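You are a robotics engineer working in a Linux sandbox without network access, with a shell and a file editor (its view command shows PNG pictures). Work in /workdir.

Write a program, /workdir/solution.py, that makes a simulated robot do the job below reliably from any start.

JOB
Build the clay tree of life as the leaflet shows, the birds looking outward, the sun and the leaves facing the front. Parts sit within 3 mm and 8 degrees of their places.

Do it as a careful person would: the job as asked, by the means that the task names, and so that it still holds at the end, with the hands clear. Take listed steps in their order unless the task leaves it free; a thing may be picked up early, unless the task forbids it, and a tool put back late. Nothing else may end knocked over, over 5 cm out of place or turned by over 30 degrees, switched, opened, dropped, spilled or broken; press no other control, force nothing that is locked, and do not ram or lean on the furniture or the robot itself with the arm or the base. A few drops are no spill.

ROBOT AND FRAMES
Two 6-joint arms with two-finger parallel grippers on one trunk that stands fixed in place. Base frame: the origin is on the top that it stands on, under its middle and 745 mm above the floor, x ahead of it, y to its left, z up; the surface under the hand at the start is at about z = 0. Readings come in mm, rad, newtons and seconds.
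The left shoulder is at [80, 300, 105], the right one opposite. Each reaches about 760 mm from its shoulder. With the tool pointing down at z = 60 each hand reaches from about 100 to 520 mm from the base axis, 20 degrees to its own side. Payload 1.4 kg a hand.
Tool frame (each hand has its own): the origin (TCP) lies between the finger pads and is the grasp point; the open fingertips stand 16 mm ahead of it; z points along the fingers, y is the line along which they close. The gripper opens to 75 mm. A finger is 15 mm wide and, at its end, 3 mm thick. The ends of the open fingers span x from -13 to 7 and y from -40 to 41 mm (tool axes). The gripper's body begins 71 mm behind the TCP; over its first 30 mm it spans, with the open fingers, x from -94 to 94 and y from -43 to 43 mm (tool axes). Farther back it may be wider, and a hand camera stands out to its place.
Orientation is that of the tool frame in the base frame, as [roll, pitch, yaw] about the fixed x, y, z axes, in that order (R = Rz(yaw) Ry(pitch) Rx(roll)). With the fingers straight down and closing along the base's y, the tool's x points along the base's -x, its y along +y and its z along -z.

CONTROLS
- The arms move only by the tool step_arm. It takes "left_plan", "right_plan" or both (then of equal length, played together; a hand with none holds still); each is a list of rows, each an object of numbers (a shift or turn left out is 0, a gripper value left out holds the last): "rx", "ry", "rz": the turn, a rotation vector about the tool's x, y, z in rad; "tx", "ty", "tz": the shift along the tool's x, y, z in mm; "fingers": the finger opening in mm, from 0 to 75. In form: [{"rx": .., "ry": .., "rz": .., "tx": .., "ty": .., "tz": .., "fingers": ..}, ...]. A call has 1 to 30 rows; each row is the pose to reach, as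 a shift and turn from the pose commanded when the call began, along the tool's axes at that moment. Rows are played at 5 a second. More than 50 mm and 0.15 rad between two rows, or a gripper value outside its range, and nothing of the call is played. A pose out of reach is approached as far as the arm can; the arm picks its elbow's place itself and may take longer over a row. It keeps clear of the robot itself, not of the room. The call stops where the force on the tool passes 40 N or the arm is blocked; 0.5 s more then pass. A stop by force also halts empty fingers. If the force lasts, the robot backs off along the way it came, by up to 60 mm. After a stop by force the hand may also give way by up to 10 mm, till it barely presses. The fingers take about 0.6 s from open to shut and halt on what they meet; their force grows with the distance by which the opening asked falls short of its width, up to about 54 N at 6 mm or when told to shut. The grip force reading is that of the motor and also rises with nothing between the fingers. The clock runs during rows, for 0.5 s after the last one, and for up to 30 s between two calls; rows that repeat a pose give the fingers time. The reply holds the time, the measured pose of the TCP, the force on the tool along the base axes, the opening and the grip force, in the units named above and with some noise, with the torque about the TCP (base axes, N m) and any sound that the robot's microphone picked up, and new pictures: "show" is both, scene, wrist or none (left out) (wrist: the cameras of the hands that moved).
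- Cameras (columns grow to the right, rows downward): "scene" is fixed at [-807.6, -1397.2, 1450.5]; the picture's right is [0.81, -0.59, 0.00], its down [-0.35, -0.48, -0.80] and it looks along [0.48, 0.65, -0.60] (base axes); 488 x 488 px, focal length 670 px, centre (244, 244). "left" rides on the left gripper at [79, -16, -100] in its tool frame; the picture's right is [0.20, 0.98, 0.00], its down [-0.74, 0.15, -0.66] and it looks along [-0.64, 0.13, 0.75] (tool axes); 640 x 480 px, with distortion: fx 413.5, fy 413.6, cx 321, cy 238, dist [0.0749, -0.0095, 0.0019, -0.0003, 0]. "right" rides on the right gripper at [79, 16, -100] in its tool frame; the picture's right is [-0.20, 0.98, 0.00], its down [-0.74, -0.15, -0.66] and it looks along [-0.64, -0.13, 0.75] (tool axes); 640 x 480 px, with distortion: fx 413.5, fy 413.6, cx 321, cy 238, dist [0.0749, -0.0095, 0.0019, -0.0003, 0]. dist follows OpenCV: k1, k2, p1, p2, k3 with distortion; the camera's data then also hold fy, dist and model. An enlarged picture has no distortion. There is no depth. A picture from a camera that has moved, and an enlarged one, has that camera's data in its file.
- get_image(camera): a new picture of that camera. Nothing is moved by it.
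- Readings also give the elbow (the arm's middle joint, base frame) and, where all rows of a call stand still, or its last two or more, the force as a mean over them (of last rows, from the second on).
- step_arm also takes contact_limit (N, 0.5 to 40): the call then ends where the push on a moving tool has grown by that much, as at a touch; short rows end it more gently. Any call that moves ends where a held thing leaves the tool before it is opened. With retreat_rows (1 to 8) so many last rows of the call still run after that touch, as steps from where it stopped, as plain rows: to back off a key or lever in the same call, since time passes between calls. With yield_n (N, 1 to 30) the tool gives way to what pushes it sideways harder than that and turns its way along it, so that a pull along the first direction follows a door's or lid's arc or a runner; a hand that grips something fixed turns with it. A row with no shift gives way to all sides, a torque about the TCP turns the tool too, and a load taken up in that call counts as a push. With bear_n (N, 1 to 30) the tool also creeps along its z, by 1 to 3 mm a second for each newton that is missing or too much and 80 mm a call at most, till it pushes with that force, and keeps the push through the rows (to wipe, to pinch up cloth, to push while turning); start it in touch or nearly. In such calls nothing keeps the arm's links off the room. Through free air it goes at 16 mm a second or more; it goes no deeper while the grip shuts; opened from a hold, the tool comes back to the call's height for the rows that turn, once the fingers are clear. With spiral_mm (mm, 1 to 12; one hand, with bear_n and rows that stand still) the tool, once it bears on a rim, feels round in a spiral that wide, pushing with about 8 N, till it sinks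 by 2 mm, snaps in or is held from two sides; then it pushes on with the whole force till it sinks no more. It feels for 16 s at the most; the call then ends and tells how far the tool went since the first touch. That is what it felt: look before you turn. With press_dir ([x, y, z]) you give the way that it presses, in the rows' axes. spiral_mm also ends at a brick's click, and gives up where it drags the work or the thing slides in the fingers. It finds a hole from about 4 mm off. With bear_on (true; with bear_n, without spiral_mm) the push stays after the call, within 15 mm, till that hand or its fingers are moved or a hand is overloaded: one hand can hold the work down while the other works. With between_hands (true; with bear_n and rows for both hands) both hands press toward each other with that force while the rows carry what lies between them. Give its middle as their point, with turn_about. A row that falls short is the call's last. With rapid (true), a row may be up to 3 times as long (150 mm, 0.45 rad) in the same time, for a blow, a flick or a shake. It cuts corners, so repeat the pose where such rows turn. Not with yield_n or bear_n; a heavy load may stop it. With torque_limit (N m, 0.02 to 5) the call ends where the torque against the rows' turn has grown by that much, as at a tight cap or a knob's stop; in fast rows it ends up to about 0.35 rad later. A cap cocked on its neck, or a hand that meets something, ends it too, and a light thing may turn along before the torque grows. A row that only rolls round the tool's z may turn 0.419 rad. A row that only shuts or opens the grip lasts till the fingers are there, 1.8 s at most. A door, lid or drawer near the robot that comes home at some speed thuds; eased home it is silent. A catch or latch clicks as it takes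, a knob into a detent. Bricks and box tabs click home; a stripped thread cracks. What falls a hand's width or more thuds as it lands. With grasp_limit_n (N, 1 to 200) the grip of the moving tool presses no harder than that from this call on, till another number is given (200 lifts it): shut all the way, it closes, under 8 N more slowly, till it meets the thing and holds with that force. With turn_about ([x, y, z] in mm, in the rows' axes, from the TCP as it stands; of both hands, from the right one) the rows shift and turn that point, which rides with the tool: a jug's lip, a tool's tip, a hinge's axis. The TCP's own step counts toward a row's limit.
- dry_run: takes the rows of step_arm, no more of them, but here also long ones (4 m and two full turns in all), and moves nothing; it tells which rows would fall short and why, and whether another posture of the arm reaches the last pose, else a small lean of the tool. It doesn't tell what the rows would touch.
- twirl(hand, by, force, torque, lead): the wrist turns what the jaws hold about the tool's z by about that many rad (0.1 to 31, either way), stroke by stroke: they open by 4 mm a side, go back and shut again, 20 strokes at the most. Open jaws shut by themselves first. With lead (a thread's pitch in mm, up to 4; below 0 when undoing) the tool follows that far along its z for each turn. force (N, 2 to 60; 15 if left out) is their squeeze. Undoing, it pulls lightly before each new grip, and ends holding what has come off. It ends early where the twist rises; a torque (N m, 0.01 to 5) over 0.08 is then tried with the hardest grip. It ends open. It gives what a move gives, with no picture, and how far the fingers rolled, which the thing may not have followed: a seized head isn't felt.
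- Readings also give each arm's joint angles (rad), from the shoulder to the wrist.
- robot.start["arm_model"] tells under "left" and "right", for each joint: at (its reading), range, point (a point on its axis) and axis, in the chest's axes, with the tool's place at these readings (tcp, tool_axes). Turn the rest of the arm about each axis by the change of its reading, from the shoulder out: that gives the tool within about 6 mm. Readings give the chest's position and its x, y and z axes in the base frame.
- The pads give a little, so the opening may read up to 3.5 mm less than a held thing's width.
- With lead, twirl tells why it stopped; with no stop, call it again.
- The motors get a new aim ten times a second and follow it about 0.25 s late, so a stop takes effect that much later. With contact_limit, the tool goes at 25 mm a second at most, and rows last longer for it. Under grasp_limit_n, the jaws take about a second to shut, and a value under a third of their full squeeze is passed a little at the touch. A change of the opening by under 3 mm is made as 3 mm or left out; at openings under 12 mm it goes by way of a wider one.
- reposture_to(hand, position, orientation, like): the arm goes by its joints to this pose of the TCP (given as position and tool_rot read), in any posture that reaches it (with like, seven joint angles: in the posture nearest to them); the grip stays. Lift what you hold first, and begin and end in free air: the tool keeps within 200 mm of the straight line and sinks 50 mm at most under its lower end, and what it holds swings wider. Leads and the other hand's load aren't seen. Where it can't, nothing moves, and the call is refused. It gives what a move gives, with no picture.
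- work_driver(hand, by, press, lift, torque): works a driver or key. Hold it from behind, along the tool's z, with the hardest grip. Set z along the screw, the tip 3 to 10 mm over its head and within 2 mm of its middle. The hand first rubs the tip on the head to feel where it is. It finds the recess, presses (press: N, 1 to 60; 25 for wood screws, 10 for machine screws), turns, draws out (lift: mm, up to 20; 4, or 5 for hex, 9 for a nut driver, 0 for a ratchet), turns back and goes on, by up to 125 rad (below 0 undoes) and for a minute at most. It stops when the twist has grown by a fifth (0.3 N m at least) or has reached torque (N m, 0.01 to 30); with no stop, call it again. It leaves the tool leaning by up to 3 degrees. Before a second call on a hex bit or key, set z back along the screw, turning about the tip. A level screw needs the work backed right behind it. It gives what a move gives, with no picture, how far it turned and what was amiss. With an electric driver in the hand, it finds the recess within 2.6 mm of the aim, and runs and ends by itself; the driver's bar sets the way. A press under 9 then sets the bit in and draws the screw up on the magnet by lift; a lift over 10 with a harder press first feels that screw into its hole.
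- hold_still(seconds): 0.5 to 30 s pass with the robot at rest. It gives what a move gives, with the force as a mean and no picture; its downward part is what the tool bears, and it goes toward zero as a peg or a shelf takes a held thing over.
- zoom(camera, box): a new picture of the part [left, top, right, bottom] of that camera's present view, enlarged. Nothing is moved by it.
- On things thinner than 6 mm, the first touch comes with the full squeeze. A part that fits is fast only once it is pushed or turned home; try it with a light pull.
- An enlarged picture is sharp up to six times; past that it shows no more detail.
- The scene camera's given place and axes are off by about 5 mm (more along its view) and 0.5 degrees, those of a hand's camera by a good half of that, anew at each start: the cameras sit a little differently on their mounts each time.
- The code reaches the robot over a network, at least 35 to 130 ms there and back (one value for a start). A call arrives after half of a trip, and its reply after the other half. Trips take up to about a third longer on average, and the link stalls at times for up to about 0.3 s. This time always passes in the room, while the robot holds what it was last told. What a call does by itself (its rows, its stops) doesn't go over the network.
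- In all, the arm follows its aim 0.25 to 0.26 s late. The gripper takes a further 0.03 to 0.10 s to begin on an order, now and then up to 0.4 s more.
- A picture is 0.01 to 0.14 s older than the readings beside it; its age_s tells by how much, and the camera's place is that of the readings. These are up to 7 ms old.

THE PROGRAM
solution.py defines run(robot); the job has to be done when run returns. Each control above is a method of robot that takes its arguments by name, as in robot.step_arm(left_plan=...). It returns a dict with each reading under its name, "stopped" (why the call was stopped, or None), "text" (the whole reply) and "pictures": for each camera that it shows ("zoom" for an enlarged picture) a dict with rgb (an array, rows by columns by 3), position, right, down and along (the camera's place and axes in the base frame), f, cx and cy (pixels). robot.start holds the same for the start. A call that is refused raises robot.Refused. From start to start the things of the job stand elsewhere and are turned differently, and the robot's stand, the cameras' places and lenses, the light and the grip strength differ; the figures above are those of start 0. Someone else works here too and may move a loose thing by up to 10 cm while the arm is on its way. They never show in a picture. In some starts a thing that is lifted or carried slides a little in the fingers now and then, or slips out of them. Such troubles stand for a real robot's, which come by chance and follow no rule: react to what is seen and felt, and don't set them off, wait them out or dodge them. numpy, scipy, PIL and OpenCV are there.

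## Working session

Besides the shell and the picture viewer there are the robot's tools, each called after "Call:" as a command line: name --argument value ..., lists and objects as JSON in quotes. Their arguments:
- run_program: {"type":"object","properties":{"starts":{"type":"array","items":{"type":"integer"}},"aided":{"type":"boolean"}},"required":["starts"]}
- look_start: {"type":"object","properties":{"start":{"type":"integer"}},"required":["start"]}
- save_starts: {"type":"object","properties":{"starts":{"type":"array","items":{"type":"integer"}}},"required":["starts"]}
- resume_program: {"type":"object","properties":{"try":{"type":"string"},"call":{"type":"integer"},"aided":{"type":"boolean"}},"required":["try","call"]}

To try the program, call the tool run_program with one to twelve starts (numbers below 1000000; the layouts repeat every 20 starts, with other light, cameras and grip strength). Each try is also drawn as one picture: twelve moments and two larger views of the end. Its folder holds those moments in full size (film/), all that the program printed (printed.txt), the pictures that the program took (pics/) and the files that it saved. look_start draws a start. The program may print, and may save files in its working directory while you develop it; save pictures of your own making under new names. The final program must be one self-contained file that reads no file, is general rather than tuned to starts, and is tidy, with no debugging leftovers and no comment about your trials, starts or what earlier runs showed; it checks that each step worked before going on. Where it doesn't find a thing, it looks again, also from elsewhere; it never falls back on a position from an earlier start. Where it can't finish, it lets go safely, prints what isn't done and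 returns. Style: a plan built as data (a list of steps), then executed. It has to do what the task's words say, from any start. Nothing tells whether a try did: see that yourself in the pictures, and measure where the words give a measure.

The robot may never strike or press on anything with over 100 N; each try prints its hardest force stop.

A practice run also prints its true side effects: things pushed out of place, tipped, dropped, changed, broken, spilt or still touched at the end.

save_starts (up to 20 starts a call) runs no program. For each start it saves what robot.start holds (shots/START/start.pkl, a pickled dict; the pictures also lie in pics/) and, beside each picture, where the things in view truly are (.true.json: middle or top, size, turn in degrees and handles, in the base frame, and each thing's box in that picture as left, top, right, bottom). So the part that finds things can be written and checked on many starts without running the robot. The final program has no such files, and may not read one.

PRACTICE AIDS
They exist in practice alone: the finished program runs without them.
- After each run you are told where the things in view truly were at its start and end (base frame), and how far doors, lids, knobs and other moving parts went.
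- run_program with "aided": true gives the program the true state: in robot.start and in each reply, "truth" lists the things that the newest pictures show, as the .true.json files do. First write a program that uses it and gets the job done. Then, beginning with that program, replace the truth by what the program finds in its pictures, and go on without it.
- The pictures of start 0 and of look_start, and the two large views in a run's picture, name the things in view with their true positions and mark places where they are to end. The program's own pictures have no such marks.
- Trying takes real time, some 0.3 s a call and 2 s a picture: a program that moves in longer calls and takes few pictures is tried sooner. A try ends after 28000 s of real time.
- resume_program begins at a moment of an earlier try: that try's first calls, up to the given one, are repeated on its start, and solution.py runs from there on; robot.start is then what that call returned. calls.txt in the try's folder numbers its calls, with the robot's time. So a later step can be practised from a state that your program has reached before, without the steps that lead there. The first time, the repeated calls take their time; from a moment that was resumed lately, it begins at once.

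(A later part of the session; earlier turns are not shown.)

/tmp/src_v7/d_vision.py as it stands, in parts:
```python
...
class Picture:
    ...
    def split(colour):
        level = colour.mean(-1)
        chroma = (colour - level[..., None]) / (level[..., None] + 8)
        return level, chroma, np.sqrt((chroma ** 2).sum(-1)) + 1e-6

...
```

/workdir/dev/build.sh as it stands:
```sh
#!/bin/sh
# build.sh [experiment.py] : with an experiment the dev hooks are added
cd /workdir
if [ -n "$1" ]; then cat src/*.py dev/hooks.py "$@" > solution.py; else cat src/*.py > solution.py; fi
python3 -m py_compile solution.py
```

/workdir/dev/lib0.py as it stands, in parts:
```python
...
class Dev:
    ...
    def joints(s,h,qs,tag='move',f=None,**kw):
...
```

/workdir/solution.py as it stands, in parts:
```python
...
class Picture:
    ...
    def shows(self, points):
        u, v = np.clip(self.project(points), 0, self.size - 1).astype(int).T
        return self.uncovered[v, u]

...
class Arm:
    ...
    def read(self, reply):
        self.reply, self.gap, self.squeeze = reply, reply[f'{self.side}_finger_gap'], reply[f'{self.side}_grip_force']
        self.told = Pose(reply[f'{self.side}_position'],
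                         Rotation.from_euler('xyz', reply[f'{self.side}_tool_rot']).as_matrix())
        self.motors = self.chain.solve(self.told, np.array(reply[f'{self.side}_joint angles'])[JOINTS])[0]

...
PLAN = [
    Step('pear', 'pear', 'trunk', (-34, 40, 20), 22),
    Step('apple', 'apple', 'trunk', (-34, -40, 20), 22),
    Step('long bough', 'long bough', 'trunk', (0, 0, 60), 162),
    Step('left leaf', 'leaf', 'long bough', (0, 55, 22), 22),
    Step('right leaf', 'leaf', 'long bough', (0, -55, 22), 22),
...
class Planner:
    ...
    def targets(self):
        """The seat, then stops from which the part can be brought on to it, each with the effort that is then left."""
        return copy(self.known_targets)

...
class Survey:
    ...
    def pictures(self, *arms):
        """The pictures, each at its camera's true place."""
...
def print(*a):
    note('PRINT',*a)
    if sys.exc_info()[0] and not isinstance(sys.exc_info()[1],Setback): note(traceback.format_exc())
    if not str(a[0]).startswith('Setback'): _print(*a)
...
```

```bash
cd /workdir; cat src/d_vision.py src/d_zgrid.py
```

```text
# --------------------------------------------------------------------------- seeing

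PALETTE = np.array(list(COLOURS.values()), np.float32)
DARK, WHITE, WOOD = map(COLOUR_NAMES.index, ('dark', 'white', 'wood'))
UNKNOWN = -1
WHOLE = (np.zeros(3), np.inf)
SCORE = attrgetter('score')
SEEN, FOUND, CERTAIN = .25, .36, .55      # scores of a fit: where a thing is expected, anywhere, and beyond doubt
GLIMPSE = 60                              # points of an outline that are too few to tell that a thing is gone


def camera_of(data):
    return Pose.from_axes(data['position'], [data['right'], data['down'], data['along']])


class Picture:
    """An undistorted picture with the place of the camera that took it."""

    def __init__(self, rgb, focal, centre, camera):
        some = rgb[::4, ::4].reshape(-1, 3).astype(float)
        greys = some[(np.ptp(some, axis=1) < .22 * some.max(1)) & (some.mean(1) > 85)]
        grey = np.median(greys, 0) if len(greys) > .03 * len(some) else np.full(3, 140.)
        self.raw, self.balance = rgb, (grey.mean() / grey).astype(np.float32)
        self.focal, self.centre, self.camera = np.array(focal, float), np.array(centre, float), camera
        self.size = np.array(rgb.shape[1::-1])
        self.hands = []     # the (shape, pose in the camera's frame) that hide part of the view

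    @classmethod
    def of(cls, data, camera):
        rgb, focal, centre = data['rgb'], (data['f'], data.get('fy', data['f'])), (data['cx'], data['cy'])
        if 'dist' in data:
            lens = np.array([[focal[0], 0, centre[0] - .5], [0, focal[1], centre[1] - .5], [0, 0, 1]])
            maps = cv2.initUndistortRectifyMap(lens, np.array(data['dist'], float), None, lens, rgb.shape[1::-1],
                                               cv2.CV_32FC1)
            rgb = cv2.remap(rgb, *maps, cv2.INTER_CUBIC, borderMode=cv2.BORDER_REPLICATE)
        return cls(rgb, focal, centre, camera)

    @property
    def rgb(self):
        return self.raw * self.balance

    def taken_from(self, camera):
        twin = copy(self)
        twin.camera = camera
        return twin

    def pixels(self, local):
        """Where points of the camera's frame show."""
        return self.centre + self.focal * local[..., :2] / np.maximum(local[..., 2:], 1)

    def project(self, points):
        return self.pixels(self.camera.inverse()(points))

    def rays(self, uv):
        flat = (np.asarray(uv, float) - self.centre) / self.focal
        return np.concatenate([flat, np.ones_like(flat[..., :1])], -1)

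    def on_level(self, uv, height):
        ray = self.rays(uv) @ self.camera.R.T
        return self.camera.p + ray * (height - self.camera.p[2]) / np.minimum(ray[..., 2:], -1e-3)

    def holds(self, uv, margin=0):
        return ((uv > margin) & (uv < self.size - margin)).all(-1)

    @cached_property
    def uncovered(self):
        """A mask of the pixels that no hand covers."""
        mask = np.ones(self.size[::-1], np.uint8)
        for shape, place in self.hands:
            corners = place(shape.points)[shape.faces[shape.facing(place.inverse().p)]]
            for triangle in self.pixels(corners[corners[..., 2].min(1) > 5]):
                cv2.fillConvexPoly(mask, triangle.astype(np.int32), 0)
        return cv2.erode(mask, np.ones((7, 7), np.uint8), borderValue=0) > 0

    def shows(self, points):
        u, v = np.clip(self.project(points), 0, self.size - 1).astype(int).T
        return self.uncovered[v, u]

    @lru_cache(12)
    def blurred(self, blur):
        return cv2.GaussianBlur(self.rgb, (0, 0), blur)

    def sample(self, uv, blur):
        return cv2.remap(self.blurred(blur), (uv - .5).astype(np.float32), None, cv2.INTER_LINEAR,
                         borderMode=cv2.BORDER_REPLICATE)


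def likeness(rgb, paint):
    """How well colours agree with paints (indices that broadcast), whatever the shading: 0 to 1."""
    def split(colour):
        level = colour.mean(-1)
        chroma = (colour - level[..., None]) / (level[..., None] + 8)
        return level, chroma, np.sqrt((chroma ** 2).sum(-1)) + 1e-6

    level, chroma, strength = split(rgb)
    _, wanted, wanted_strength = split(PALETTE[paint])
    hue = (chroma * wanted).sum(-1) / (strength * wanted_strength)
    coloured = np.exp((hue - 1) / .045) * np.clip(strength / wanted_strength * 2.5 - .5, 0, 1)
    white = np.clip(2 - strength / .2, 0, 1) * np.clip(level / 30 - 1.5, 0, 1)
    dark = np.clip(3 - level / 55, 0, 1)
    return np.where(paint == DARK, dark, np.where(paint == WHITE, white, coloured))


def cast(picture, things, uv):
    """Depth and face of the nearest of some (shape, pose) at each pixel."""
    depth, face = np.full(len(uv), np.inf), np.full(len(uv), UNKNOWN)
    for shape, pose in things:
        seen = picture.camera.inverse() * pose
        local = seen(shape.points)
        flat = picture.pixels(local)
        if (flat.min(0) > uv.max(0)).any() or (flat.max(0) < uv.min(0)).any():
            continue
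        front = np.flatnonzero(shape.facing(seen.inverse().p) & (local[shape.faces, 2].min(1) > 5))
        corners = flat[shape.faces[front]]
        low, high = corners.min(1), corners.max(1)
        near = ((high > uv.min(0)) & (low < uv.max(0))).all(1)
        front, corners, low, high = front[near], corners[near], low[near], high[near]
        i, k = np.nonzero((uv[:, :1] >= low[:, 0]) & (uv[:, :1] <= high[:, 0])
                          & (uv[:, 1:] >= low[:, 1]) & (uv[:, 1:] <= high[:, 1]))
        d = corners[k] - uv[i, None]
        w = d[:, [1, 2, 0], 0] * d[:, [2, 0, 1], 1] - d[:, [1, 2, 0], 1] * d[:, [2, 0, 1], 0]
        inside = (w <= 0).all(1) & (w.sum(1) < -1e-9)
        i, k, w = i[inside], front[k[inside]], w[inside]
        z = w.sum(1) / (w / local[shape.faces[k], 2]).sum(1)
        np.minimum.at(depth, i, z)
        nearest = z <= depth[i]
        face[i[nearest]] = k[nearest]
    return depth, face


class Outline:
    """Points on the edges of a shape that a picture should show, with the paint on both their sides.

    focus is a sphere (centre in the shape's frame, radius) beyond which edges are left out.
    """

    def __init__(self, picture, shape, pose, others=(), focus=WHOLE, count=500):
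        seen = picture.camera.inverse() * pose
        ends = shape.edges[shape.drawn_edges(seen.inverse().p)]
        local = seen(shape.points[ends])
        flat = picture.pixels(local)
        span = length(flat[:, 1] - flat[:, 0])
        span *= (local[..., 2].min(1) > 20) & (flat.max(1) > 0).all(1) & (flat.min(1) < picture.size).all(1)
        span *= length(np.clip(focus[0], shape.points[ends].min(1), shape.points[ends].max(1)) - focus[0]) < focus[1]
        total = np.cumsum(span)
        marks = np.arange(.5, total[-1], max(total[-1] / (2 * count), 1.5))
        k = np.searchsorted(total, marks)
        self.ends, self.share = ends[k], ((total[k] - marks) / span[k])[:, None]
        self.points = shape.points[self.ends[:, 0]] * (1 - self.share) + shape.points[self.ends[:, 1]] * self.share
        self.normal = unit(flat[k, 1] - flat[k, 0]) @ [[0, -1], [1, 0]]
        self.uv = picture.pixels(seen(self.points))
        self.paint = self.glare = np.zeros((len(k), 2), int)
        self.keep(picture.holds(self.uv, 5) & (length(self.points - focus[0]) < focus[1]))
        if not len(self.uv):
            return
        probes = self.uv + self.normal * np.array([-.02, .02, -2, 2])[:, None, None]
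        depth, face = (a.reshape(4, -1) for a in cast(picture, [(shape, pose)], probes.reshape(-1, 2)))
        z = seen(self.points)[:, 2]
        shown = depth[:2].max(0) > z - .25
        probes = self.uv + self.normal * np.array([-4, 4])[:, None, None]
        screens = [*others, *((hand, picture.camera * place) for hand, place in picture.hands)]
        shown &= cast(picture, screens, probes.reshape(-1, 2))[0].reshape(2, -1).min(0) > z - 3
        face = face[2:].T
        self.paint = np.where(face >= 0, shape.paint[face], UNKNOWN)
        grazing = (shape.normals[face] * unit(seen.inverse().p - self.points)[:, None]).sum(-1)
        self.glare = (face >= 0) * (shape.normals[face] @ pose.R[2] > .6) * np.clip(3.2 - 5 * grazing, 0, .7)
        self.keep(shown & (self.paint.max(1) >= 0))

    def keep(self, which):
        for name in ('ends', 'share', 'points', 'normal', 'uv', 'paint', 'glare'):
            setattr(self, name, getattr(self, name)[which])

    @property
    def weight(self):
        """Creases within one paint show only where the light favours them."""
        return np.where(self.paint[:, 0] == self.paint[:, 1], .3, 1)

    def agreement(self, before, after):
        """How well the colours on the two sides of candidate edges suit each point."""
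        paint = self.paint[:, None]
        like = [likeness(rgb, paint.max(2) * (paint[..., k] < 0) + paint[..., k] * (paint[..., k] >= 0))
                for k, rgb in enumerate((before, after))]
        like = [np.maximum(a, self.glare[:, None, k] * np.clip(rgb.mean(-1) / 30 - 3, 0, 1))     # tops mirror the light
                for k, (a, rgb) in enumerate(zip(like, (before, after)))]
        plain = np.isin(paint.max(2), (WHITE, DARK))
        like = [np.where(paint[..., k] >= 0, .05 + .95 * a, 1 - np.where(plain, 0, .7) * a) for k, a in enumerate(like)]
        return like[0] * like[1]


def contrast(a, b):
    return np.sqrt(((a - b) ** 2).sum(-1)) / (a.mean(-1) + b.mean(-1) + 60)


def best_shift(picture, outline, reach):
    """The shift in the picture, within reach pixels, that lays an outline best on what is there."""
    step = max(reach / 14, 1.0)
    u, v = np.meshgrid(*[np.arange(-reach, reach + .1, step)] * 2)
    shifts = np.c_[u.ravel(), v.ravel()]
    outline.keep(slice(None, None, len(outline.uv) // 160 + 1))
    gap = outline.normal[:, None] * (1 + step)
    before, after = (picture.sample(outline.uv[:, None] + shifts + side * gap, round(step * .5, 1)) for side in (-1, 1))
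    score = outline.weight @ (np.tanh(contrast(before, after) / .12) * outline.agreement(before, after))
    return shifts[np.argmax(score * (1 - .1 * (shifts ** 2).sum(1) / reach ** 2))]


def find_edges(picture, outline, reach):
    """For each point of an outline: how far along its normal the edge is, and how surely."""
    steps = np.arange(-int(reach) - 4, int(reach) + 5)
    line = outline.uv[:, None] + outline.normal[:, None] * steps[:, None]
    along = (outline.normal @ [[0, 1], [-1, 0]])[:, None]
    rgb = sum(picture.sample(line + k * along, .7) for k in (-1, 0, 1)) / 3
    slope = np.sqrt(((rgb[:, 2:] - rgb[:, :-2]) ** 2).sum(-1))[:, 1:-1]
    left, middle, right = slope[:, :-2], slope[:, 1:-1], slope[:, 2:]
    before, after = rgb[:, :-6], rgb[:, 6:]
    strength = np.tanh(contrast(rgb[:, 1:-5], rgb[:, 5:-1]) / .09) * outline.agreement(before, after)
    strength *= (middle >= left) & (middle > right) & picture.holds(line[:, 3:-3], 3)
    offset = steps[3:-3] + .5 * (left - right) / np.minimum(left - 2 * middle + right, -1e-6)
    best = (np.arange(len(rgb)), np.argmax(strength * np.exp(-.5 * (steps[3:-3] / reach) ** 2), 1))
    return np.clip(offset[best], -reach - 1, reach + 1), strength[best] * outline.weight


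def edge_slopes(picture, outline, pose, pivot):
    """How the points of an outline move along their normals as the thing shifts, and turns about a point of it."""
    local = picture.camera.inverse()(pose(outline.points))
    n = outline.normal * picture.focal / local[:, 2:]
    push = np.c_[n, -(n * local[:, :2]).sum(1) / local[:, 2]] @ picture.camera.R.T
    return np.c_[push, np.cross((outline.points - pivot) @ pose.R.T, push)]


class Fit:
    """The pose in which a shape agrees best with some pictures.

    spread holds the doubt about the guess: mm along, then degrees about, the world's axes.
    score tells what share of the outline was found where it belongs, and count how many of its points were in view.
    sharpness tells how firmly the pixels hold the pose against nudges about pivot, the middle of focus.
    """

    def __init__(self, pictures, shape, guess, spread, others=(), search=4.0, focus=WHOLE):
        self.pose, self.pivot, self.score, self.count, self.scores = guess, focus[0], 0.0, 0, np.zeros(len(pictures))
        prior, pivot = np.diag(in_radians(spread) ** -2), focus[0]

        def outlines():
            return [Outline(picture, shape, self.pose, others, focus) for picture in pictures]

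        if search:
            self.shift_into_place(pictures, outlines(), search, prior[:3, :3])
        for reach in (9, 6, 4, 3, 2):
            used = [(k, p, o) for k, (p, o) in enumerate(zip(pictures, outlines())) if len(o.uv) > 8]
            if not used:
                return
            offset, sure = np.concatenate([find_edges(p, o, reach) for _, p, o in used], axis=1)
            slopes = np.concatenate([edge_slopes(p, o, self.pose, pivot) for _, p, o in used])
            share = np.concatenate([np.full(len(o.uv), min(1, 60 / len(o.uv))) for *_, o in used])
            drift, step = self.pose.step_from(guess, pivot), np.zeros(6)
            for scale in reach * np.array([.6, .4, .3, .25, .25]):
                weighted = slopes.T * sure * share / (scale + (offset - slopes @ step) ** 2 / scale) ** 2
                step = np.linalg.solve(weighted @ slopes + prior, weighted @ offset - prior @ drift)
            self.pose = self.pose.nudged(step, self.pose(pivot))
        found = np.minimum(sure * 2, 1) * np.exp(-.5 * ((offset - slopes @ step) / 1.2) ** 2)
        possible = np.minimum(np.concatenate([o.weight for *_, o in used]) * 2, 1)
        source = np.concatenate([np.full(len(o.uv), k) for k, _, o in used])
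        self.scores = np.bincount(source, found, len(pictures)) / (np.bincount(source, possible, len(pictures)) + 3)
        self.score, self.count = found.sum() / (possible.sum() + 3), len(sure)
        self.sharpness, self.middle = weighted @ slopes, self.pose(np.vstack([o.points for *_, o in used]).mean(0))

    def shift_into_place(self, pictures, outlines, search, prior):
        information, pull = prior.copy(), np.zeros(3)
        for picture, outline in zip(pictures, outlines):
            if len(outline.uv) > 8:
                middle = picture.camera.inverse()(self.pose(outline.points.mean(0)))
                scale = picture.focal[0] / middle[2]
                slopes = np.c_[np.eye(2), -middle[:2] / middle[2]] @ picture.camera.R.T
                information += 4 * slopes.T @ slopes
                pull += 4 * slopes.T @ best_shift(picture, outline, search * scale) / scale
        self.pose = self.pose.shifted(np.linalg.solve(information, pull))


def best_fit(pictures, shape, tries, spread, others=(), focus=WHOLE):
    """The best fit from some (guess, search), the likeliest first, tried until one is certain."""
    fits = []
    for guess, search in tries:
        fits.append(Fit(pictures, shape, guess, spread, others, search, focus))
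        if fits[-1].score > CERTAIN:
            break
    return fits[np.argmax([fit.score * (1 - .03 * k) for k, fit in enumerate(fits)])]


def hunt(pictures, shape, pose, others=(), rounds=30):
    """The best fit of a thing that may have turned a good deal: from poses strewn round the best one so far."""
    chance, spread, fits = np.random.default_rng(0), np.array([3, 3, 3, 8, 8, 8]), []
    for k in range(rounds):
        best = max(fits, key=SCORE).pose if k % 3 else pose
        guess = best.nudged(chance.normal(0, bool(k), 6) * in_radians(spread) * [0, 0, 0, 1, 1, 1], best(shape.middle))
        fits.append(Fit(pictures, shape, guess, spread, others, 7, (shape.middle, np.inf)))
    return max(fits, key=SCORE)


# --------------------------------------------------------------------------- the mat's grid as a ruler

GRID = 20.0
# A camera's pose as the grid shows it, the way from there to the middle of the grid in view, and the pose's covariance.
GridView = namedtuple('GridView', 'camera reach doubt')


def grid_lines(picture):
    """Points on thin dark lines over plain grey, with the direction of the line at each."""
    soft = picture.blurred(1.2)
    level = cv2.GaussianBlur(np.log(picture.rgb.mean(2) + 5), (0, 0), 1.5)
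    gx, gy = (cv2.Sobel(level, cv2.CV_32F, *order) / 8 for order in ((1, 0), (0, 1)))
    xx, yy, xy = (cv2.Sobel(level, cv2.CV_32F, *order) / 4 for order in ((2, 0), (0, 2), (1, 1)))
    plain = (np.ptp(soft, axis=2) < .24 * soft.max(2)) & (soft.mean(2) > 65) & (np.hypot(gx, gy) < .035)
    plain = cv2.erode(plain.astype(np.uint8), np.ones((9, 9), np.uint8), borderValue=0) > 0
    bend = np.maximum((xx + yy) / 2 + np.hypot((xx - yy) / 2, xy), 1e-6)
    angle = .5 * np.arctan2(*(cv2.GaussianBlur(a * bend, (0, 0), 3) for a in (2 * xy, xx - yy)))
    normal = np.dstack([np.cos(angle), np.sin(angle)])
    step = -normal * ((gx * normal[..., 0] + gy * normal[..., 1]) / bend)[..., None]
    v, u = np.nonzero(plain & (bend > .003) & (np.abs(xx + yy - bend) < .35 * bend) & (np.abs(step).max(2) < .5))
    return np.c_[u, v] + step[v, u] + .5, normal[v, u] @ [[0, 1], [-1, 0]]


def camera_over_grid(picture, tolerance):
    """The GridView of a picture, its x and y only to within a square; None if too little grid shows.

    tolerance is the angle (rad) by which the pose that the picture came with may be wrong.
    """
    uv, along = grid_lines(picture)
    rays = picture.rays(uv)
    low = (unit(rays) @ picture.camera.R.T)[:, 2] < -.3
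    if low.sum() < 500:
        return None
    rays, planes = rays[low], unit(np.cross(rays, picture.rays(uv + along))[low])
    each, R = np.arange(len(rays)), picture.camera.R
    normals = planes @ R.T
    R = turn(-Z * np.angle(np.exp(4j * np.arctan2(normals[:, 1], normals[:, 0])).sum()) / 4) @ R
    for scale in np.geomspace(tolerance, .015, 15):
        normals = planes @ R.T
        runs = np.abs(normals[:, :2]).argmin(1)
        error, slopes = normals[each, runs], np.cross(normals, np.eye(3)[runs])
        weighted = slopes.T * np.exp(-.5 * (error / scale) ** 2)
        R = turn(-np.linalg.solve(weighted @ slopes + 1e-3 * np.eye(3), weighted @ error)) @ R
    straight = (np.abs(error) < .04) & ((rays @ R.T)[:, 2] < -.2)
    rays, across, each = rays[straight], 1 - runs[straight], np.arange(straight.sum())

    def reach():
        directions = rays @ R.T
        return directions / -directions[:, 2:]

    heights = picture.camera.p[2] * np.exp(np.arange(-1.5, 1.5, .002 / tolerance) * tolerance)
    waves = np.exp(2j * np.pi / GRID * np.outer(heights, reach()[each, across])) @ np.eye(2)[across]
    best = np.abs(waves).sum(1).argmax()
    place = np.r_[-np.angle(waves[best]) * GRID / (2 * np.pi), heights[best]]
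    for scale in np.geomspace(2, .3, 15):
        arms = reach() * place[2]
        error = wrap((place + arms)[each, across], GRID)
        slopes = np.c_[np.eye(2)[across], arms[each, across] / place[2]]
        slopes = np.c_[slopes, np.cross(arms, slopes)]
        weight = np.exp(-.5 * (error / scale) ** 2)
        doubt = np.linalg.inv((slopes.T * weight) @ slopes + 1e-6 * np.eye(6))
        step = -doubt @ (slopes.T * weight) @ error
        place, R = place + step[:3], turn(step[3:]) @ R
    if weight.sum() < 500 or weight.mean() < .45 or (weight @ np.eye(2)[across]).min() < 100:
        return None
    return GridView(Pose(place, R), weight @ arms / weight.sum(), 9 * doubt)
```

```bash
cd /workdir; cat src/i_find.py src/i_sight.py
```

```text
# --------------------------------------------------------------------------- finding the things

CELL = np.array([4.0, 4.0, 6.0])
CORNER, CELLS = np.array([100.0, -540.0, -4.0]), (108, 282, 14)
BARE = len(COLOURS)
MAT_SPOTS = combinations(range(205, 500, 30), range(-500, 520, 40), (0, 60)).T
WIDE_SPOTS = combinations(range(115, 540, 35), range(-520, 580, 40), (0, 30)).T
TREE_SPOTS = combinations((-50, 0, 40), range(-160, 161, 40), (0, 70, 140, 200)).T


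def paint_maps(picture):
    """For every second pixel: its likeness to each paint, and last to the bare mat or table."""
    rgb = cv2.resize(picture.rgb, None, fx=.5, fy=.5, interpolation=cv2.INTER_AREA)
    maps = likeness(rgb[:, :, None], np.arange(len(COLOURS)))
    bare = np.maximum(maps[..., WHITE], maps[..., WOOD] * (np.ptp(rgb, axis=2) < .62 * rgb.max(2)))
    narrow = cv2.morphologyEx(rgb[..., 2], cv2.MORPH_TOPHAT, cv2.getStructuringElement(cv2.MORPH_ELLIPSE, (17, 17)))
    maps[..., WHITE] *= np.clip(narrow / (rgb[..., 2] + 1) * 8 - .4, 0, 1)     # the mat is white too, but wide
    return np.dstack([maps, bare]).astype(np.float32)


class Volume:
    """For each cell of the space over the mat: how well all pictures agree that it has each paint."""

    def __init__(self, pictures):
        cells = (CORNER + np.moveaxis(np.indices(CELLS), 0, -1) * CELL).reshape(-1, 3)
        total, weight = np.zeros((len(cells), BARE + 1), np.float32), np.zeros(len(cells), np.float32)
        for picture in pictures:
            k = np.flatnonzero(picture.shows(cells))
            u, v = (picture.project(cells[k]) / 2).astype(int).T
            near = np.minimum((350 / length(cells[k] - picture.camera.p)) ** 2, 1).astype(np.float32)
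            total[k] += paint_maps(picture)[v, u] * near[:, None]
            weight[k] += near
        self.paints = (total / (weight[:, None] + .6)).reshape(*CELLS, -1).transpose(3, 2, 0, 1).copy()
        for axis in (1, 2):     # the white edges of mat and leaflet are far longer than a candle
            self.paints[WHITE] -= median_filter(self.paints[WHITE], np.where(np.arange(3) == axis, 45, 1))

    def places(self, shape, attitudes, count):
        """The places where a shape best has its paints inside and not round it: for each, the attitudes by merit."""
        points, faces = shape.scatter(150)
        paints, normals = shape.paint[faces], shape.normals[faces]
        probes = np.stack([points - 2 * normals, points + 9 * normals])
        useful = (cKDTree(shape.cloud).query(probes[1])[0] > 6) & ~np.isin(paints, (WOOD, DARK))
        padded = {paint: np.pad(self.paints[paint], ((0, 0), (50, 50), (50, 50))) for paint in set(paints)}
        scores = np.zeros((len(attitudes), *CELLS[:2]), np.float16)
        for score, attitude in zip(scores, attitudes):
            cells = np.round((attitude(probes[:, useful]) - CORNER * Z) / CELL).astype(int) + [50, 50, 0]
            held = ((cells[..., 2] >= 0) & (cells[..., 2] < CELLS[2])).all(0)
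            inside, outside = (np.mean([padded[paint][z, x:x + CELLS[0], y:y + CELLS[1]] for paint, (x, y, z)
                                        in zip(paints[useful][held], side[held])], 0) for side in cells)
            score[:] = inside - outside
        best = scores.max(0)
        for _ in range(count):
            x, y = np.unravel_index(best.argmax(), best.shape)
            yield [attitudes[k].shifted((CORNER + CELL * [x, y, 0]) * [1, 1, 0]) for k in np.argsort(-scores[:, x, y])]
            best[max(x - 5, 0):x + 6, max(y - 5, 0):y + 6] = -1

    def bare_until(self, area, side):
        """How far the table beside an area is bare, to the right (0) or to the left (1)."""
        (near, right), (far, left) = np.clip((area - CORNER[:2]) // CELL[:2], 0, CELLS[:2]).astype(int)
        strips = (self.paints[BARE, 1, near:far] > .3).mean(0) > .6
        outward = strips[left:] if side else strips[:right][::-1]
        return area[side, 1] + (2 * side - 1) * CELL[1] * np.argmin(np.r_[outward, False])


def yaws_of(kind):
    return np.arange(-90, 270, np.clip(200 / length(SHAPES[kind].points[:, :2]).max(), 2, 15))


def standing(kind):
    """The ways that a kind of thing is set out at the origin."""
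    yaws = [0] if KINDS[kind].spins == ROUND else [yaw for yaw in yaws_of(kind) if yaw < 90 or kind not in TWO_FACED]
    return [Pose((RACK_TOP if KINDS[kind].peg else 0) * Z, about(Z, yaw)) for yaw in yaws]


def fallen(kind):
    """The ways that a part may lie at the origin: on the mat, on the table beside it, or on a rack or the trunk."""
    rests = [rest for rest in rests_of(kind) if kind not in TWO_FACED or rest.R[2, 0] < .1]
    if kind == 'candle':      # long enough to lean on a rack
        rests += [rests[1].turned(about(Y, lean), 0 * Z).shifted(10 * Z) for lean in (12, 24)]
    return [Pose(level * Z, about(Z, yaw)) * rest for rest in rests for level in (0, -MAT_THICKNESS, 19)
            for yaw in (yaws_of(kind) if KINDS[kind].spins != ROUND or 0 < rest.tilt < 179 else [0])]


def best_views(pictures, shape, pose, count=5):
    """The pictures that show a thing whole and from nearest."""
    points = pose(shape.cloud[::40])
    worth = [picture.shows(points).mean() ** 2 / length(points.mean(0) - picture.camera.p) for picture in pictures]
    return [pictures[k] for k in np.argsort(worth)[::-1][:count] if worth[k] > .3 * max(worth)]


def petal_turns(kind, pose):
    """Poses to begin fitting from: a flower is round enough to build with, but its petals show."""
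    return [pose * Pose(R=about(Z, spin)) for spin in ((0, 15, -15) if 'flower' in kind else (0,))]


def fit_in(pictures, kind, pose, doubt=5.0, others=()):
    """The fit of a thing in the pictures that show it best."""
    shape, lean = SHAPES[kind], 1 if pose.tilt < 5 else 10
    return best_fit(best_views(pictures, shape, pose), shape, [(guess, 1.6 * doubt) for guess in petal_turns(kind, pose)],
                    (doubt, doubt, lean, lean, lean, 10), others)


def has_room(thing, others):
    """Whether a thing can be where it is thought to be: neither in the table nor in one of some others."""
    near = [other for other in others if other is not thing.carrier and length(other.pose.p - thing.pose.p) < 200]
    return thing.cloud[:, 2].min() > -MAT_THICKNESS - 8 and all(
        cKDTree(other.cloud).query(thing.cloud[::10])[0].mean() > 7 for other in near)


def find_trunk(pictures, volume, known=None, others=()):
    """The trunk's pose, turned so that its two holes are in front; None if it doesn't show."""
    shape = SHAPES['trunk']
    if known:
        best = fit_in(pictures, 'trunk', known.pose, others=others)
        if best.score > FOUND:
            return best.pose
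    best = max((fit_in(pictures, 'trunk', poses[0]) for poses in volume.places(shape, standing('trunk'), 3)),
               key=SCORE)
    if best.score < FOUND:
        return None

    def holes(pose):
        if known:
            return -pose.angle_to(known.pose)
        views = best_views(pictures, shape, pose, 6)
        return sum(Fit(views, shape, pose, (1, 1, .3, .1, .1, .1), search=0, focus=(np.array(step.at), 7)).score
                   for step in PLAN[:2])

    return max((best.pose * Pose(R=about(Z, yaw)) for yaw in (0, 180)), key=holes)


def fit_fallen(pictures, kind, poses, others):
    """The fit of a part that lies in one of some poses, or leans a little from it."""
    shape = SHAPES[kind]
    views = best_views(pictures, shape, poses[0], 4)
    fits = [hunt(views, shape, pose, others, 1) for pose in poses[:16]]
    if max(map(SCORE, fits)) > .12:
        fits += [hunt(views, shape, pose, others, 1) for pose in poses[16:30 if kind in BOUGHS else 100]]
        fits = [hunt(views, shape, fit.pose, others, 8) for fit in sorted(fits, key=SCORE)[-4:]]
    best = max(fits, key=SCORE)
    if kind == 'candle':      # a strip of the white mat looks like one, but has no ends
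        best.score = min(Fit(views, shape, best.pose, [.5] * 6, others, 0, (height * Z, 7.2)).score for height in (0, 76))
    return best


def candidates(room, pictures, volume, kind, known):
    """Things that a kind of part may be, with their fits: those seen before, then standing ones, then fallen ones.

    Many a white edge looks like a candle, but a candle stands in a rack, beside a part with a peg.
    """
    shape, count = SHAPES[kind], 30 if kind == 'candle' else 7
    racked = [t.pose.p for t in known + room.racks if t.kind == 'candle rack' or t in known and KINDS[t.kind].peg]
    standing_ones = (Thing(kind, poses[0]) for poses in volume.places(shape, standing(kind), count)
                     if kind != 'candle' or any(length(poses[0].p - place) < 75 for place in racked))
    for thing in chain((thing for thing in room.things if thing.kind == kind), standing_ones):
        if has_room(thing, known):
            yield thing, fit_in(pictures, kind, thing.pose)
    for poses in volume.places(shape, fallen(kind), count) if room.things else ():
        if has_room(Thing(kind, poses[0]), known):
            yield Thing(kind, poses[0]), fit_fallen(pictures, kind, poses, [(t.shape, t.pose) for t in known])


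def find_parts(room, pictures, volume, wanted, known):
    """Things of the wanted kinds (kind: how many) that are none of the known ones."""
    things = list(known)
    for kind, count in wanted.items():
        scores, enough = {}, len(things) + count
        for thing, fit in candidates(room, pictures, volume, kind, things):
            thing.put(fit.pose, thing.carrier)
            scores[thing] = fit.score
            if fit.score > (FOUND if thing in room.things else CERTAIN) and has_room(thing, things):
                things.append(thing)
            if len(things) == enough:
                break
        for thing in sorted(scores, key=scores.get, reverse=True):
            if scores[thing] > FOUND and len(things) < enough and has_room(thing, things):
                things.append(thing)
    return things[len(known):]


def racks_under(things):
    """The stubs and the racks' pieces under the parts that stand on them, each piece in line with the next."""
    racked = [t for t in things if t.pose.tilt < 20 and (KINDS[t.kind].peg or t.kind == 'candle')]
    racks = [Thing('stub', t.pose) for t in things if t.pose.tilt < 20 and t not in racked]
    for thing in racked:
        line = min((t.pose.p - thing.pose.p for t in racked if t is not thing), key=length, default=Y)
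        racks.append(Thing('peg rack' if KINDS[thing.kind].peg else 'candle rack',
                           Pose(thing.pose.p * [1, 1, 0], about(Z, np.degrees(np.arctan2(-line[0], line[1]))))))
    return racks


class Survey:
    """Pictures of some spots from both hands, which also serve to calibrate the arms."""

    def __init__(self, room, spots):
        self.room, self.spots, self.shots = room, spots, {arm: [] for arm in room.arms}
        self.need = {arm: np.where(spots[:, 1] * arm.sign > -110, 1, .2) for arm in room.arms}

    def take(self, count):
        room, low = self.room, self.room.floor
        for arm in room.arms:
            room.park(arm)
        room.floor = max([175] + [t.cloud[:, 2].max() for t in room.things if t.carrier not in room.arms])
        try:
            for arm in [arm for arm in room.arms if not arm.held]:
                self.tour(arm, count)
                room.park(arm)
        finally:
            room.floor = low

    def tour(self, arm, count):
        calibration, new = arm.calibration, not arm.calibration.samples
        for picture in self.room.tour(arm, self.spots, self.need[arm], count):
            shot = arm.motors, arm.play, camera_over_grid(picture, .1 if new else .03)
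            self.shots[arm].append((picture, shot))
            if shot[2]:
                calibration.samples.append(shot)
        if new and len(calibration.samples) >= 5:
            calibration.find_mount([picture for picture, _ in self.shots[arm][:5]], arm.sign)
            calibration.first_fit()
        if new and (len(calibration.samples) < 5 or np.quantile(length(calibration.errors()[1]), .8) > 3):
            calibration.samples.clear()
            calibration.use(0 * calibration.values)
            raise Setback(f"the {arm.side} camera did not make out the mat's grid")
        calibration.fit()

    def pictures(self, *arms):
        """The pictures, each at its camera's true place."""
        placed = []
        for arm in arms or self.room.arms:
            for picture, shot in self.shots[arm]:
                picture.camera = arm.calibration.camera_by_grid(*shot)
                picture.hands = [(hand_shape(OPEN, arm.sign), arm.calibration.mount.inverse())]
                placed.append(picture)
        return placed

    def covers(self, thing):
        """Whether some pictures show a thing's place from near enough."""
        points = thing.cloud[::40]
        return sum(picture.shows(points).mean() > .8 and length(points.mean(0) - picture.camera.p) < 480
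                   for arm in self.room.arms for picture, _ in self.shots[arm]) >= 2

    def match_frames(self):
        """Each arm knows the grid only to within whole squares: make both see the trunk in one place."""
        left, right = (find_trunk(views, Volume(views)) for views in map(self.pictures, self.room.arms))
        if not (left and right):
            return False
        spots = left(TREE_SPOTS[np.abs(TREE_SPOTS).max(1) < 75])
        again = list(self.room.tour(self.room.arms[0], spots, np.ones(len(spots)), 2))
        seen = again and fit_in(again, 'trunk', left)
        if not seen or seen.score < FOUND or length(seen.pose.p - left.p) > 5:
            raise Lost('the trunk has been moved')
        self.room.arms[1].calibration.slide(np.round((left.p - right.p)[:2] / GRID) * GRID)
        return True


# --------------------------------------------------------------------------- measuring at close range

FAR, NEAR = 2.5, .6      # mm by which a hand may be off after a long move, and after a short one


class Lost(Setback):
    """A thing is not where it was thought to be."""


def is_loose(thing):
    """Whether a thing is a part that no hole or post is known to hold."""
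    return thing.kind in KINDS and thing.kind != 'trunk' and not (thing.seat and thing.seat.rise)


def freedom_of(thing):
    """How far a thing may be from its known place on its carrier: mm along, then degrees about, the world's axes."""
    if isinstance(thing.carrier, Arm):
        return 1, 1, 1, 1.5, 1.5, 1.5
    if is_loose(thing):
        return (3, 3, 1.5, 4, 4, 8) if lies(thing.pose) else (2, 2, .8, 1.5, 1.5, 4)
    if not thing.seat:
        return .7, .7, .05, .05, .05, .3
    return (.15, .15, .15, .6, .3, 1.2) if thing.kind in BOUGHS else (.5, .5, .7, 1.5, 1.5, 3)


def lever(reach):
    """What a nudge about one point amounts to at another, so far from it."""
    return np.block([[np.eye(3), -np.cross(np.eye(3), reach)], [np.zeros((3, 3)), np.eye(3)]])


class Sightings:
    """Finds things in pictures from hands that stand still, and corrects the poses of both things and hands by them."""

    def __init__(self, room, pictures, doubt):
        self.room, self.pictures, self.found = room, pictures, []
        self.doubts = {arm: in_radians(doubt * np.array([1, 1, .8, .12, .12, .12])) for arm in room.arms}
        self.moved = {arm: np.zeros(6) for arm in room.arms}

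    def find(self, arm, thing, searches, focus=WHOLE, other_guesses=()):
        """Look for a thing in one hand's picture, ever farther (mm) from where it should be.

        False if it isn't there, None if its place is out of sight.
        """
        picture, screens = self.pictures[arm].taken_from(arm.camera), self.room.screens(thing, arm)
        tries = [(thing.pose, search) for search in searches] + [(guess, searches[-1]) for guess in other_guesses]
        fit = best_fit([picture], thing.shape, tries, (3, 3, 2, *np.maximum(freedom_of(thing)[3:], .4) * 1.5),
                       screens, focus)
        if fit.score < .45 and fit.count >= GLIMPSE and is_loose(thing):
            turned = hunt([picture], thing.shape, thing.pose, screens)
            fit = turned if turned.score > max(fit.score + .1, FOUND) and turned.count >= GLIMPSE else fit
        if fit.score < SEEN:
            return None if fit.count < GLIMPSE else False
        ray = fit.middle - picture.camera.p
        firm = fit.sharpness * .1 / (.25 + (.2 * picture.focal[0] / length(ray)) ** 2)
        # No shape is known to a hair, and that blurs the distance to it most.
        blur = np.diag(in_radians([.1] * 3 + [.1] * 3) ** 2) + np.outer(*[np.r_[.015 * ray, 0, 0, 0]] * 2)
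        self.found.append((arm, thing, arm.pose.inverse() * fit.pose, fit.pivot,
                           np.linalg.solve(np.eye(6) + firm @ blur, firm)))
        for body in with_carriers(thing):
            if body not in self.moved and body is not self.room.mat:
                self.doubts[body], self.moved[body] = in_radians(freedom_of(body)), np.zeros(6)
        for _ in range(4):
            self.reconcile()
        return True

    def reconcile(self):
        """One round of least squares, in which a thing that has clearly moved is let move farther."""
        bodies = list(self.moved)
        stiffness = 1 / np.concatenate([self.doubts[body] ** 2 + .5 * isinstance(body, Thing) * self.moved[body] ** 2
                                        for body in bodies])
        normal, pull = np.diag(stiffness), -stiffness * np.concatenate(list(self.moved.values()))
        for arm, thing, seen, pivot, weight in self.found:
            slopes = np.hstack([((body in with_carriers(thing)) - (body is arm)) * lever(thing.pose(pivot) - body.pose.p)
                                for body in bodies])
            normal += slopes.T @ weight @ slopes
            pull += slopes.T @ weight @ (arm.pose * seen).step_from(thing.pose, pivot)
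        for body, step in zip(bodies, np.linalg.solve(normal, pull).reshape(-1, 6)):
            body.nudge(step)
            self.moved[body] += step


def slips_of(arm):
    """Poses into which the part in a hand may have swung between the fingers."""
    return [arm.pose * Pose(R=about(Y, angle)) * arm.held.place for angle in (10, -10, 22, -22, 36, -36)]
```

```bash
cd /workdir; python3 - <<'EOF'
p='src/a_geometry.py'; s=open(p).read()
doc='''"""Builds the clay tree of life as its leaflet shows.

PLAN lists the leaflet's steps, and Job carries them out. The hand cameras first survey the mat, whose grid also
calibrates the soft arms, and find every part by fitting its shape to the pictures. Then one hand carries each part
while the other watches from the side, till the part is seen to sit right. Lengths are in mm, angles in degrees
unless they belong to joints.
"""
'''
if not s.startswith('"""'): open(p,'w').write(doc+s)
EOF
dev/build.sh; python3 -m pyflakes solution.py 2>&1 | head; awk 'length>120' solution.py | wc -l; awk '{ if (length>m) m=length } END {print m}' solution.py; awk 'length>120 {print FILENAME": "FNR": "length}' src/*.py
python3 - <<'EOF'
import ast,re
src=open('/workdir/solution.py').read(); t=ast.parse(src)
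names=set()
for n in ast.walk(t):
    if isinstance(n,(ast.FunctionDef,ast.ClassDef)): names.add(n.name)
    if isinstance(n,(ast.Import,ast.ImportFrom)): names|={a.asname or a.name for a in n.names}
for n in t.body:
    if isinstance(n,ast.Assign):
        for x in ast.walk(n.targets[0]):
            if isinstance(x,ast.Name): names.add(x.id)
print([n for n in names if len(re.findall(r'\b'+n+r'\b',src))<2])
EOF
```

```text
python3.13: No module named pyflakes
25
128
src/c_models.py: 87: 121
src/e_arm.py: 34: 122
src/e_arm.py: 171: 121
src/e_arm.py: 309: 121
src/f_room.py: 109: 127
src/f_room.py: 110: 122
src/h_carry.py: 40: 125
src/h_carry.py: 79: 122
src/h_carry.py: 93: 123
src/h_carry.py: 126: 121
src/h_carry.py: 183: 128
src/h_carry.py: 211: 124
src/h_carry.py: 234: 122
src/h_carry.py: 268: 124
src/h_carry.py: 270: 124
src/h_carry.py: 282: 128
src/h_carry.py: 298: 122
src/h_carry.py: 301: 122
src/h_carry.py: 364: 122
src/i_find.py: 99: 122
src/i_find.py: 142: 122
src/i_sight.py: 73: 121
src/k_job.py: 95: 122
src/k_job.py: 98: 128
src/k_job.py: 126: 122
['__mul__', 'on_level', '__getitem__', '__call__']
```

```bash
cd /workdir; grep -rn "on_level" dev/*.py | head -3; cp -r src /tmp/src_v8; python3 - <<'EOF'
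import glob
for f in sorted(glob.glob('src/*.py')):
    L=open(f).read().split('\n')
    for i,l in enumerate(L):
        if len(l)>120:
            print('##',f,i+1); print(l); 
            if l.count('(')+l.count('[')!=l.count(')')+l.count(']'): print(L[i+1])
EOF
```

```text
## src/c_models.py 87
            lathe('blue', 12, [(0, -6.6), (2.9, -6.6), (7.1, -1.9), (7.1, 1.9), (2.9, 6.6), (0, 6.6)], (0, -12.1, 29.1)),
## src/e_arm.py 34
        rings = [[(x, sign * (gap / 2 + y), z) for x, y in [(front, 0), (front, thick), (back, thick), (back, 0)][::sign]]
                 for z, back, front, thick in FINGER]
## src/e_arm.py 171
        fingers = Fit(pictures, hand_shape(OPEN, side), Pose(), (3, 3, 3, .2, .2, .2), search=9, focus=(np.zeros(3), 50))
## src/e_arm.py 309
        beats = [(aim, push * 1.25) for aim, push in zip(line, surge)] + [(line[-1], surge[-1] * k) for k in (1.25, 1.1)]
## src/f_room.py 109
            need = (tightest + np.where(tightest < 0, max(growth, .6), growth) * cdist(arm.tool_at(postures).p, places)).min(1)
## src/f_room.py 110
            return all((self.clearance(arm, postures[k::2], obstacles, gap, company) > np.minimum(need[k::2], wide)).all()
                       for k in range(min(len(postures), 2)))
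## src/h_carry.py 40
        return max(length(error.p[:2]) / 2.2, error.p[2] / 2, -error.p[2] / 3.5, error.tilt / 6, abs(error.yaw) / 6) < leeway
## src/h_carry.py 79
    """Where two flat pads can meet a shape along the y of some axes: the middles, the widths, how unsure each hold is."""
## src/h_carry.py 93
    doubts = (8 / area + aside / 2).sum(0) + lever / 25 + (lever * shape.volume / 5e6) ** 2 + 6 * abs(np.prod(axes[2, 1:]))
## src/h_carry.py 126
    grasps, widths = Pose(middles[k] - turns[..., 2] * depth[:, None] + turns[..., 0], turns), np.ceil(widths[k] / 2) * 2
## src/h_carry.py 183
        surroundings = [cKDTree(np.vstack([points, -1e3 * Z]), balanced_tree=False) for points in (cloud[~under], cloud[under])]
## src/h_carry.py 211
        """How hard it is to seat the part with each of some grasps, in sight of the hand's camera; the postures over it."""
## src/h_carry.py 234
            cost = taking[a] + giving[b] + .3 * np.abs(before[a] - over[b]).max(1) + length(seat.pose().p - start.p) / 120
## src/h_carry.py 268
        cost, over = self.seating(hold.arm, Pose(np.zeros((len(spins), 3)), about(Z, spins)) * hold.grasp, hold.width, seat)
## src/h_carry.py 270
        return hold._replace(cost=cost.min(), arrival=over[cost.argmin()], target=seat) if cost.min() < np.inf else NO_CARRY
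## src/h_carry.py 282
            return along_fingers(grasp, np.array([[0], [-12], [-28]]))(spheres[:, :3]).reshape(-1, 3), np.tile(spheres[:, 3], 3)
## src/h_carry.py 298
        turns = hand_turn(*combinations(range(-180, 180, 20), range(10, 111, 20), (-60, -30, 0, 30, 60))) @ hold.grasp.R.T
## src/h_carry.py 301
        free = self.obstacles.query((spot * places)(self.thing.shape.cloud[::20]), distance_upper_bound=30)[0].min(1) > 29
## src/h_carry.py 364
                    carries.append(Carry(cost.min() - gain, thing, arm, pokes[cost.argmin()], SHUT, before[cost.argmin()],
                                         target=(reach + 5) * heading))
## src/i_find.py 99
    return best_fit(best_views(pictures, shape, pose), shape, [(guess, 1.6 * doubt) for guess in petal_turns(kind, pose)],
                    (doubt, doubt, lean, lean, lean, 10), others)
## src/i_find.py 142
        best.score = min(Fit(views, shape, best.pose, [.5] * 6, others, 0, (height * Z, 7.2)).score for height in (0, 76))
## src/i_sight.py 73
            slopes = np.hstack([((body in with_carriers(thing)) - (body is arm)) * lever(thing.pose(pivot) - body.pose.p)
                                for body in bodies])
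## src/k_job.py 95
        """The shift that brings the trunk to where the tree can be built, if it stands elsewhere and its post is free."""
## src/k_job.py 98
        if (np.clip(at, low, high) != at).any() and (high - low > 50).all() and 'bead' not in self.built and not self.holding():
## src/k_job.py 126
        self.carry = next(filter(attrgetter('arm'), chain([carry], (planner.onward(hold, stop) for stop in stops))), hold)
```

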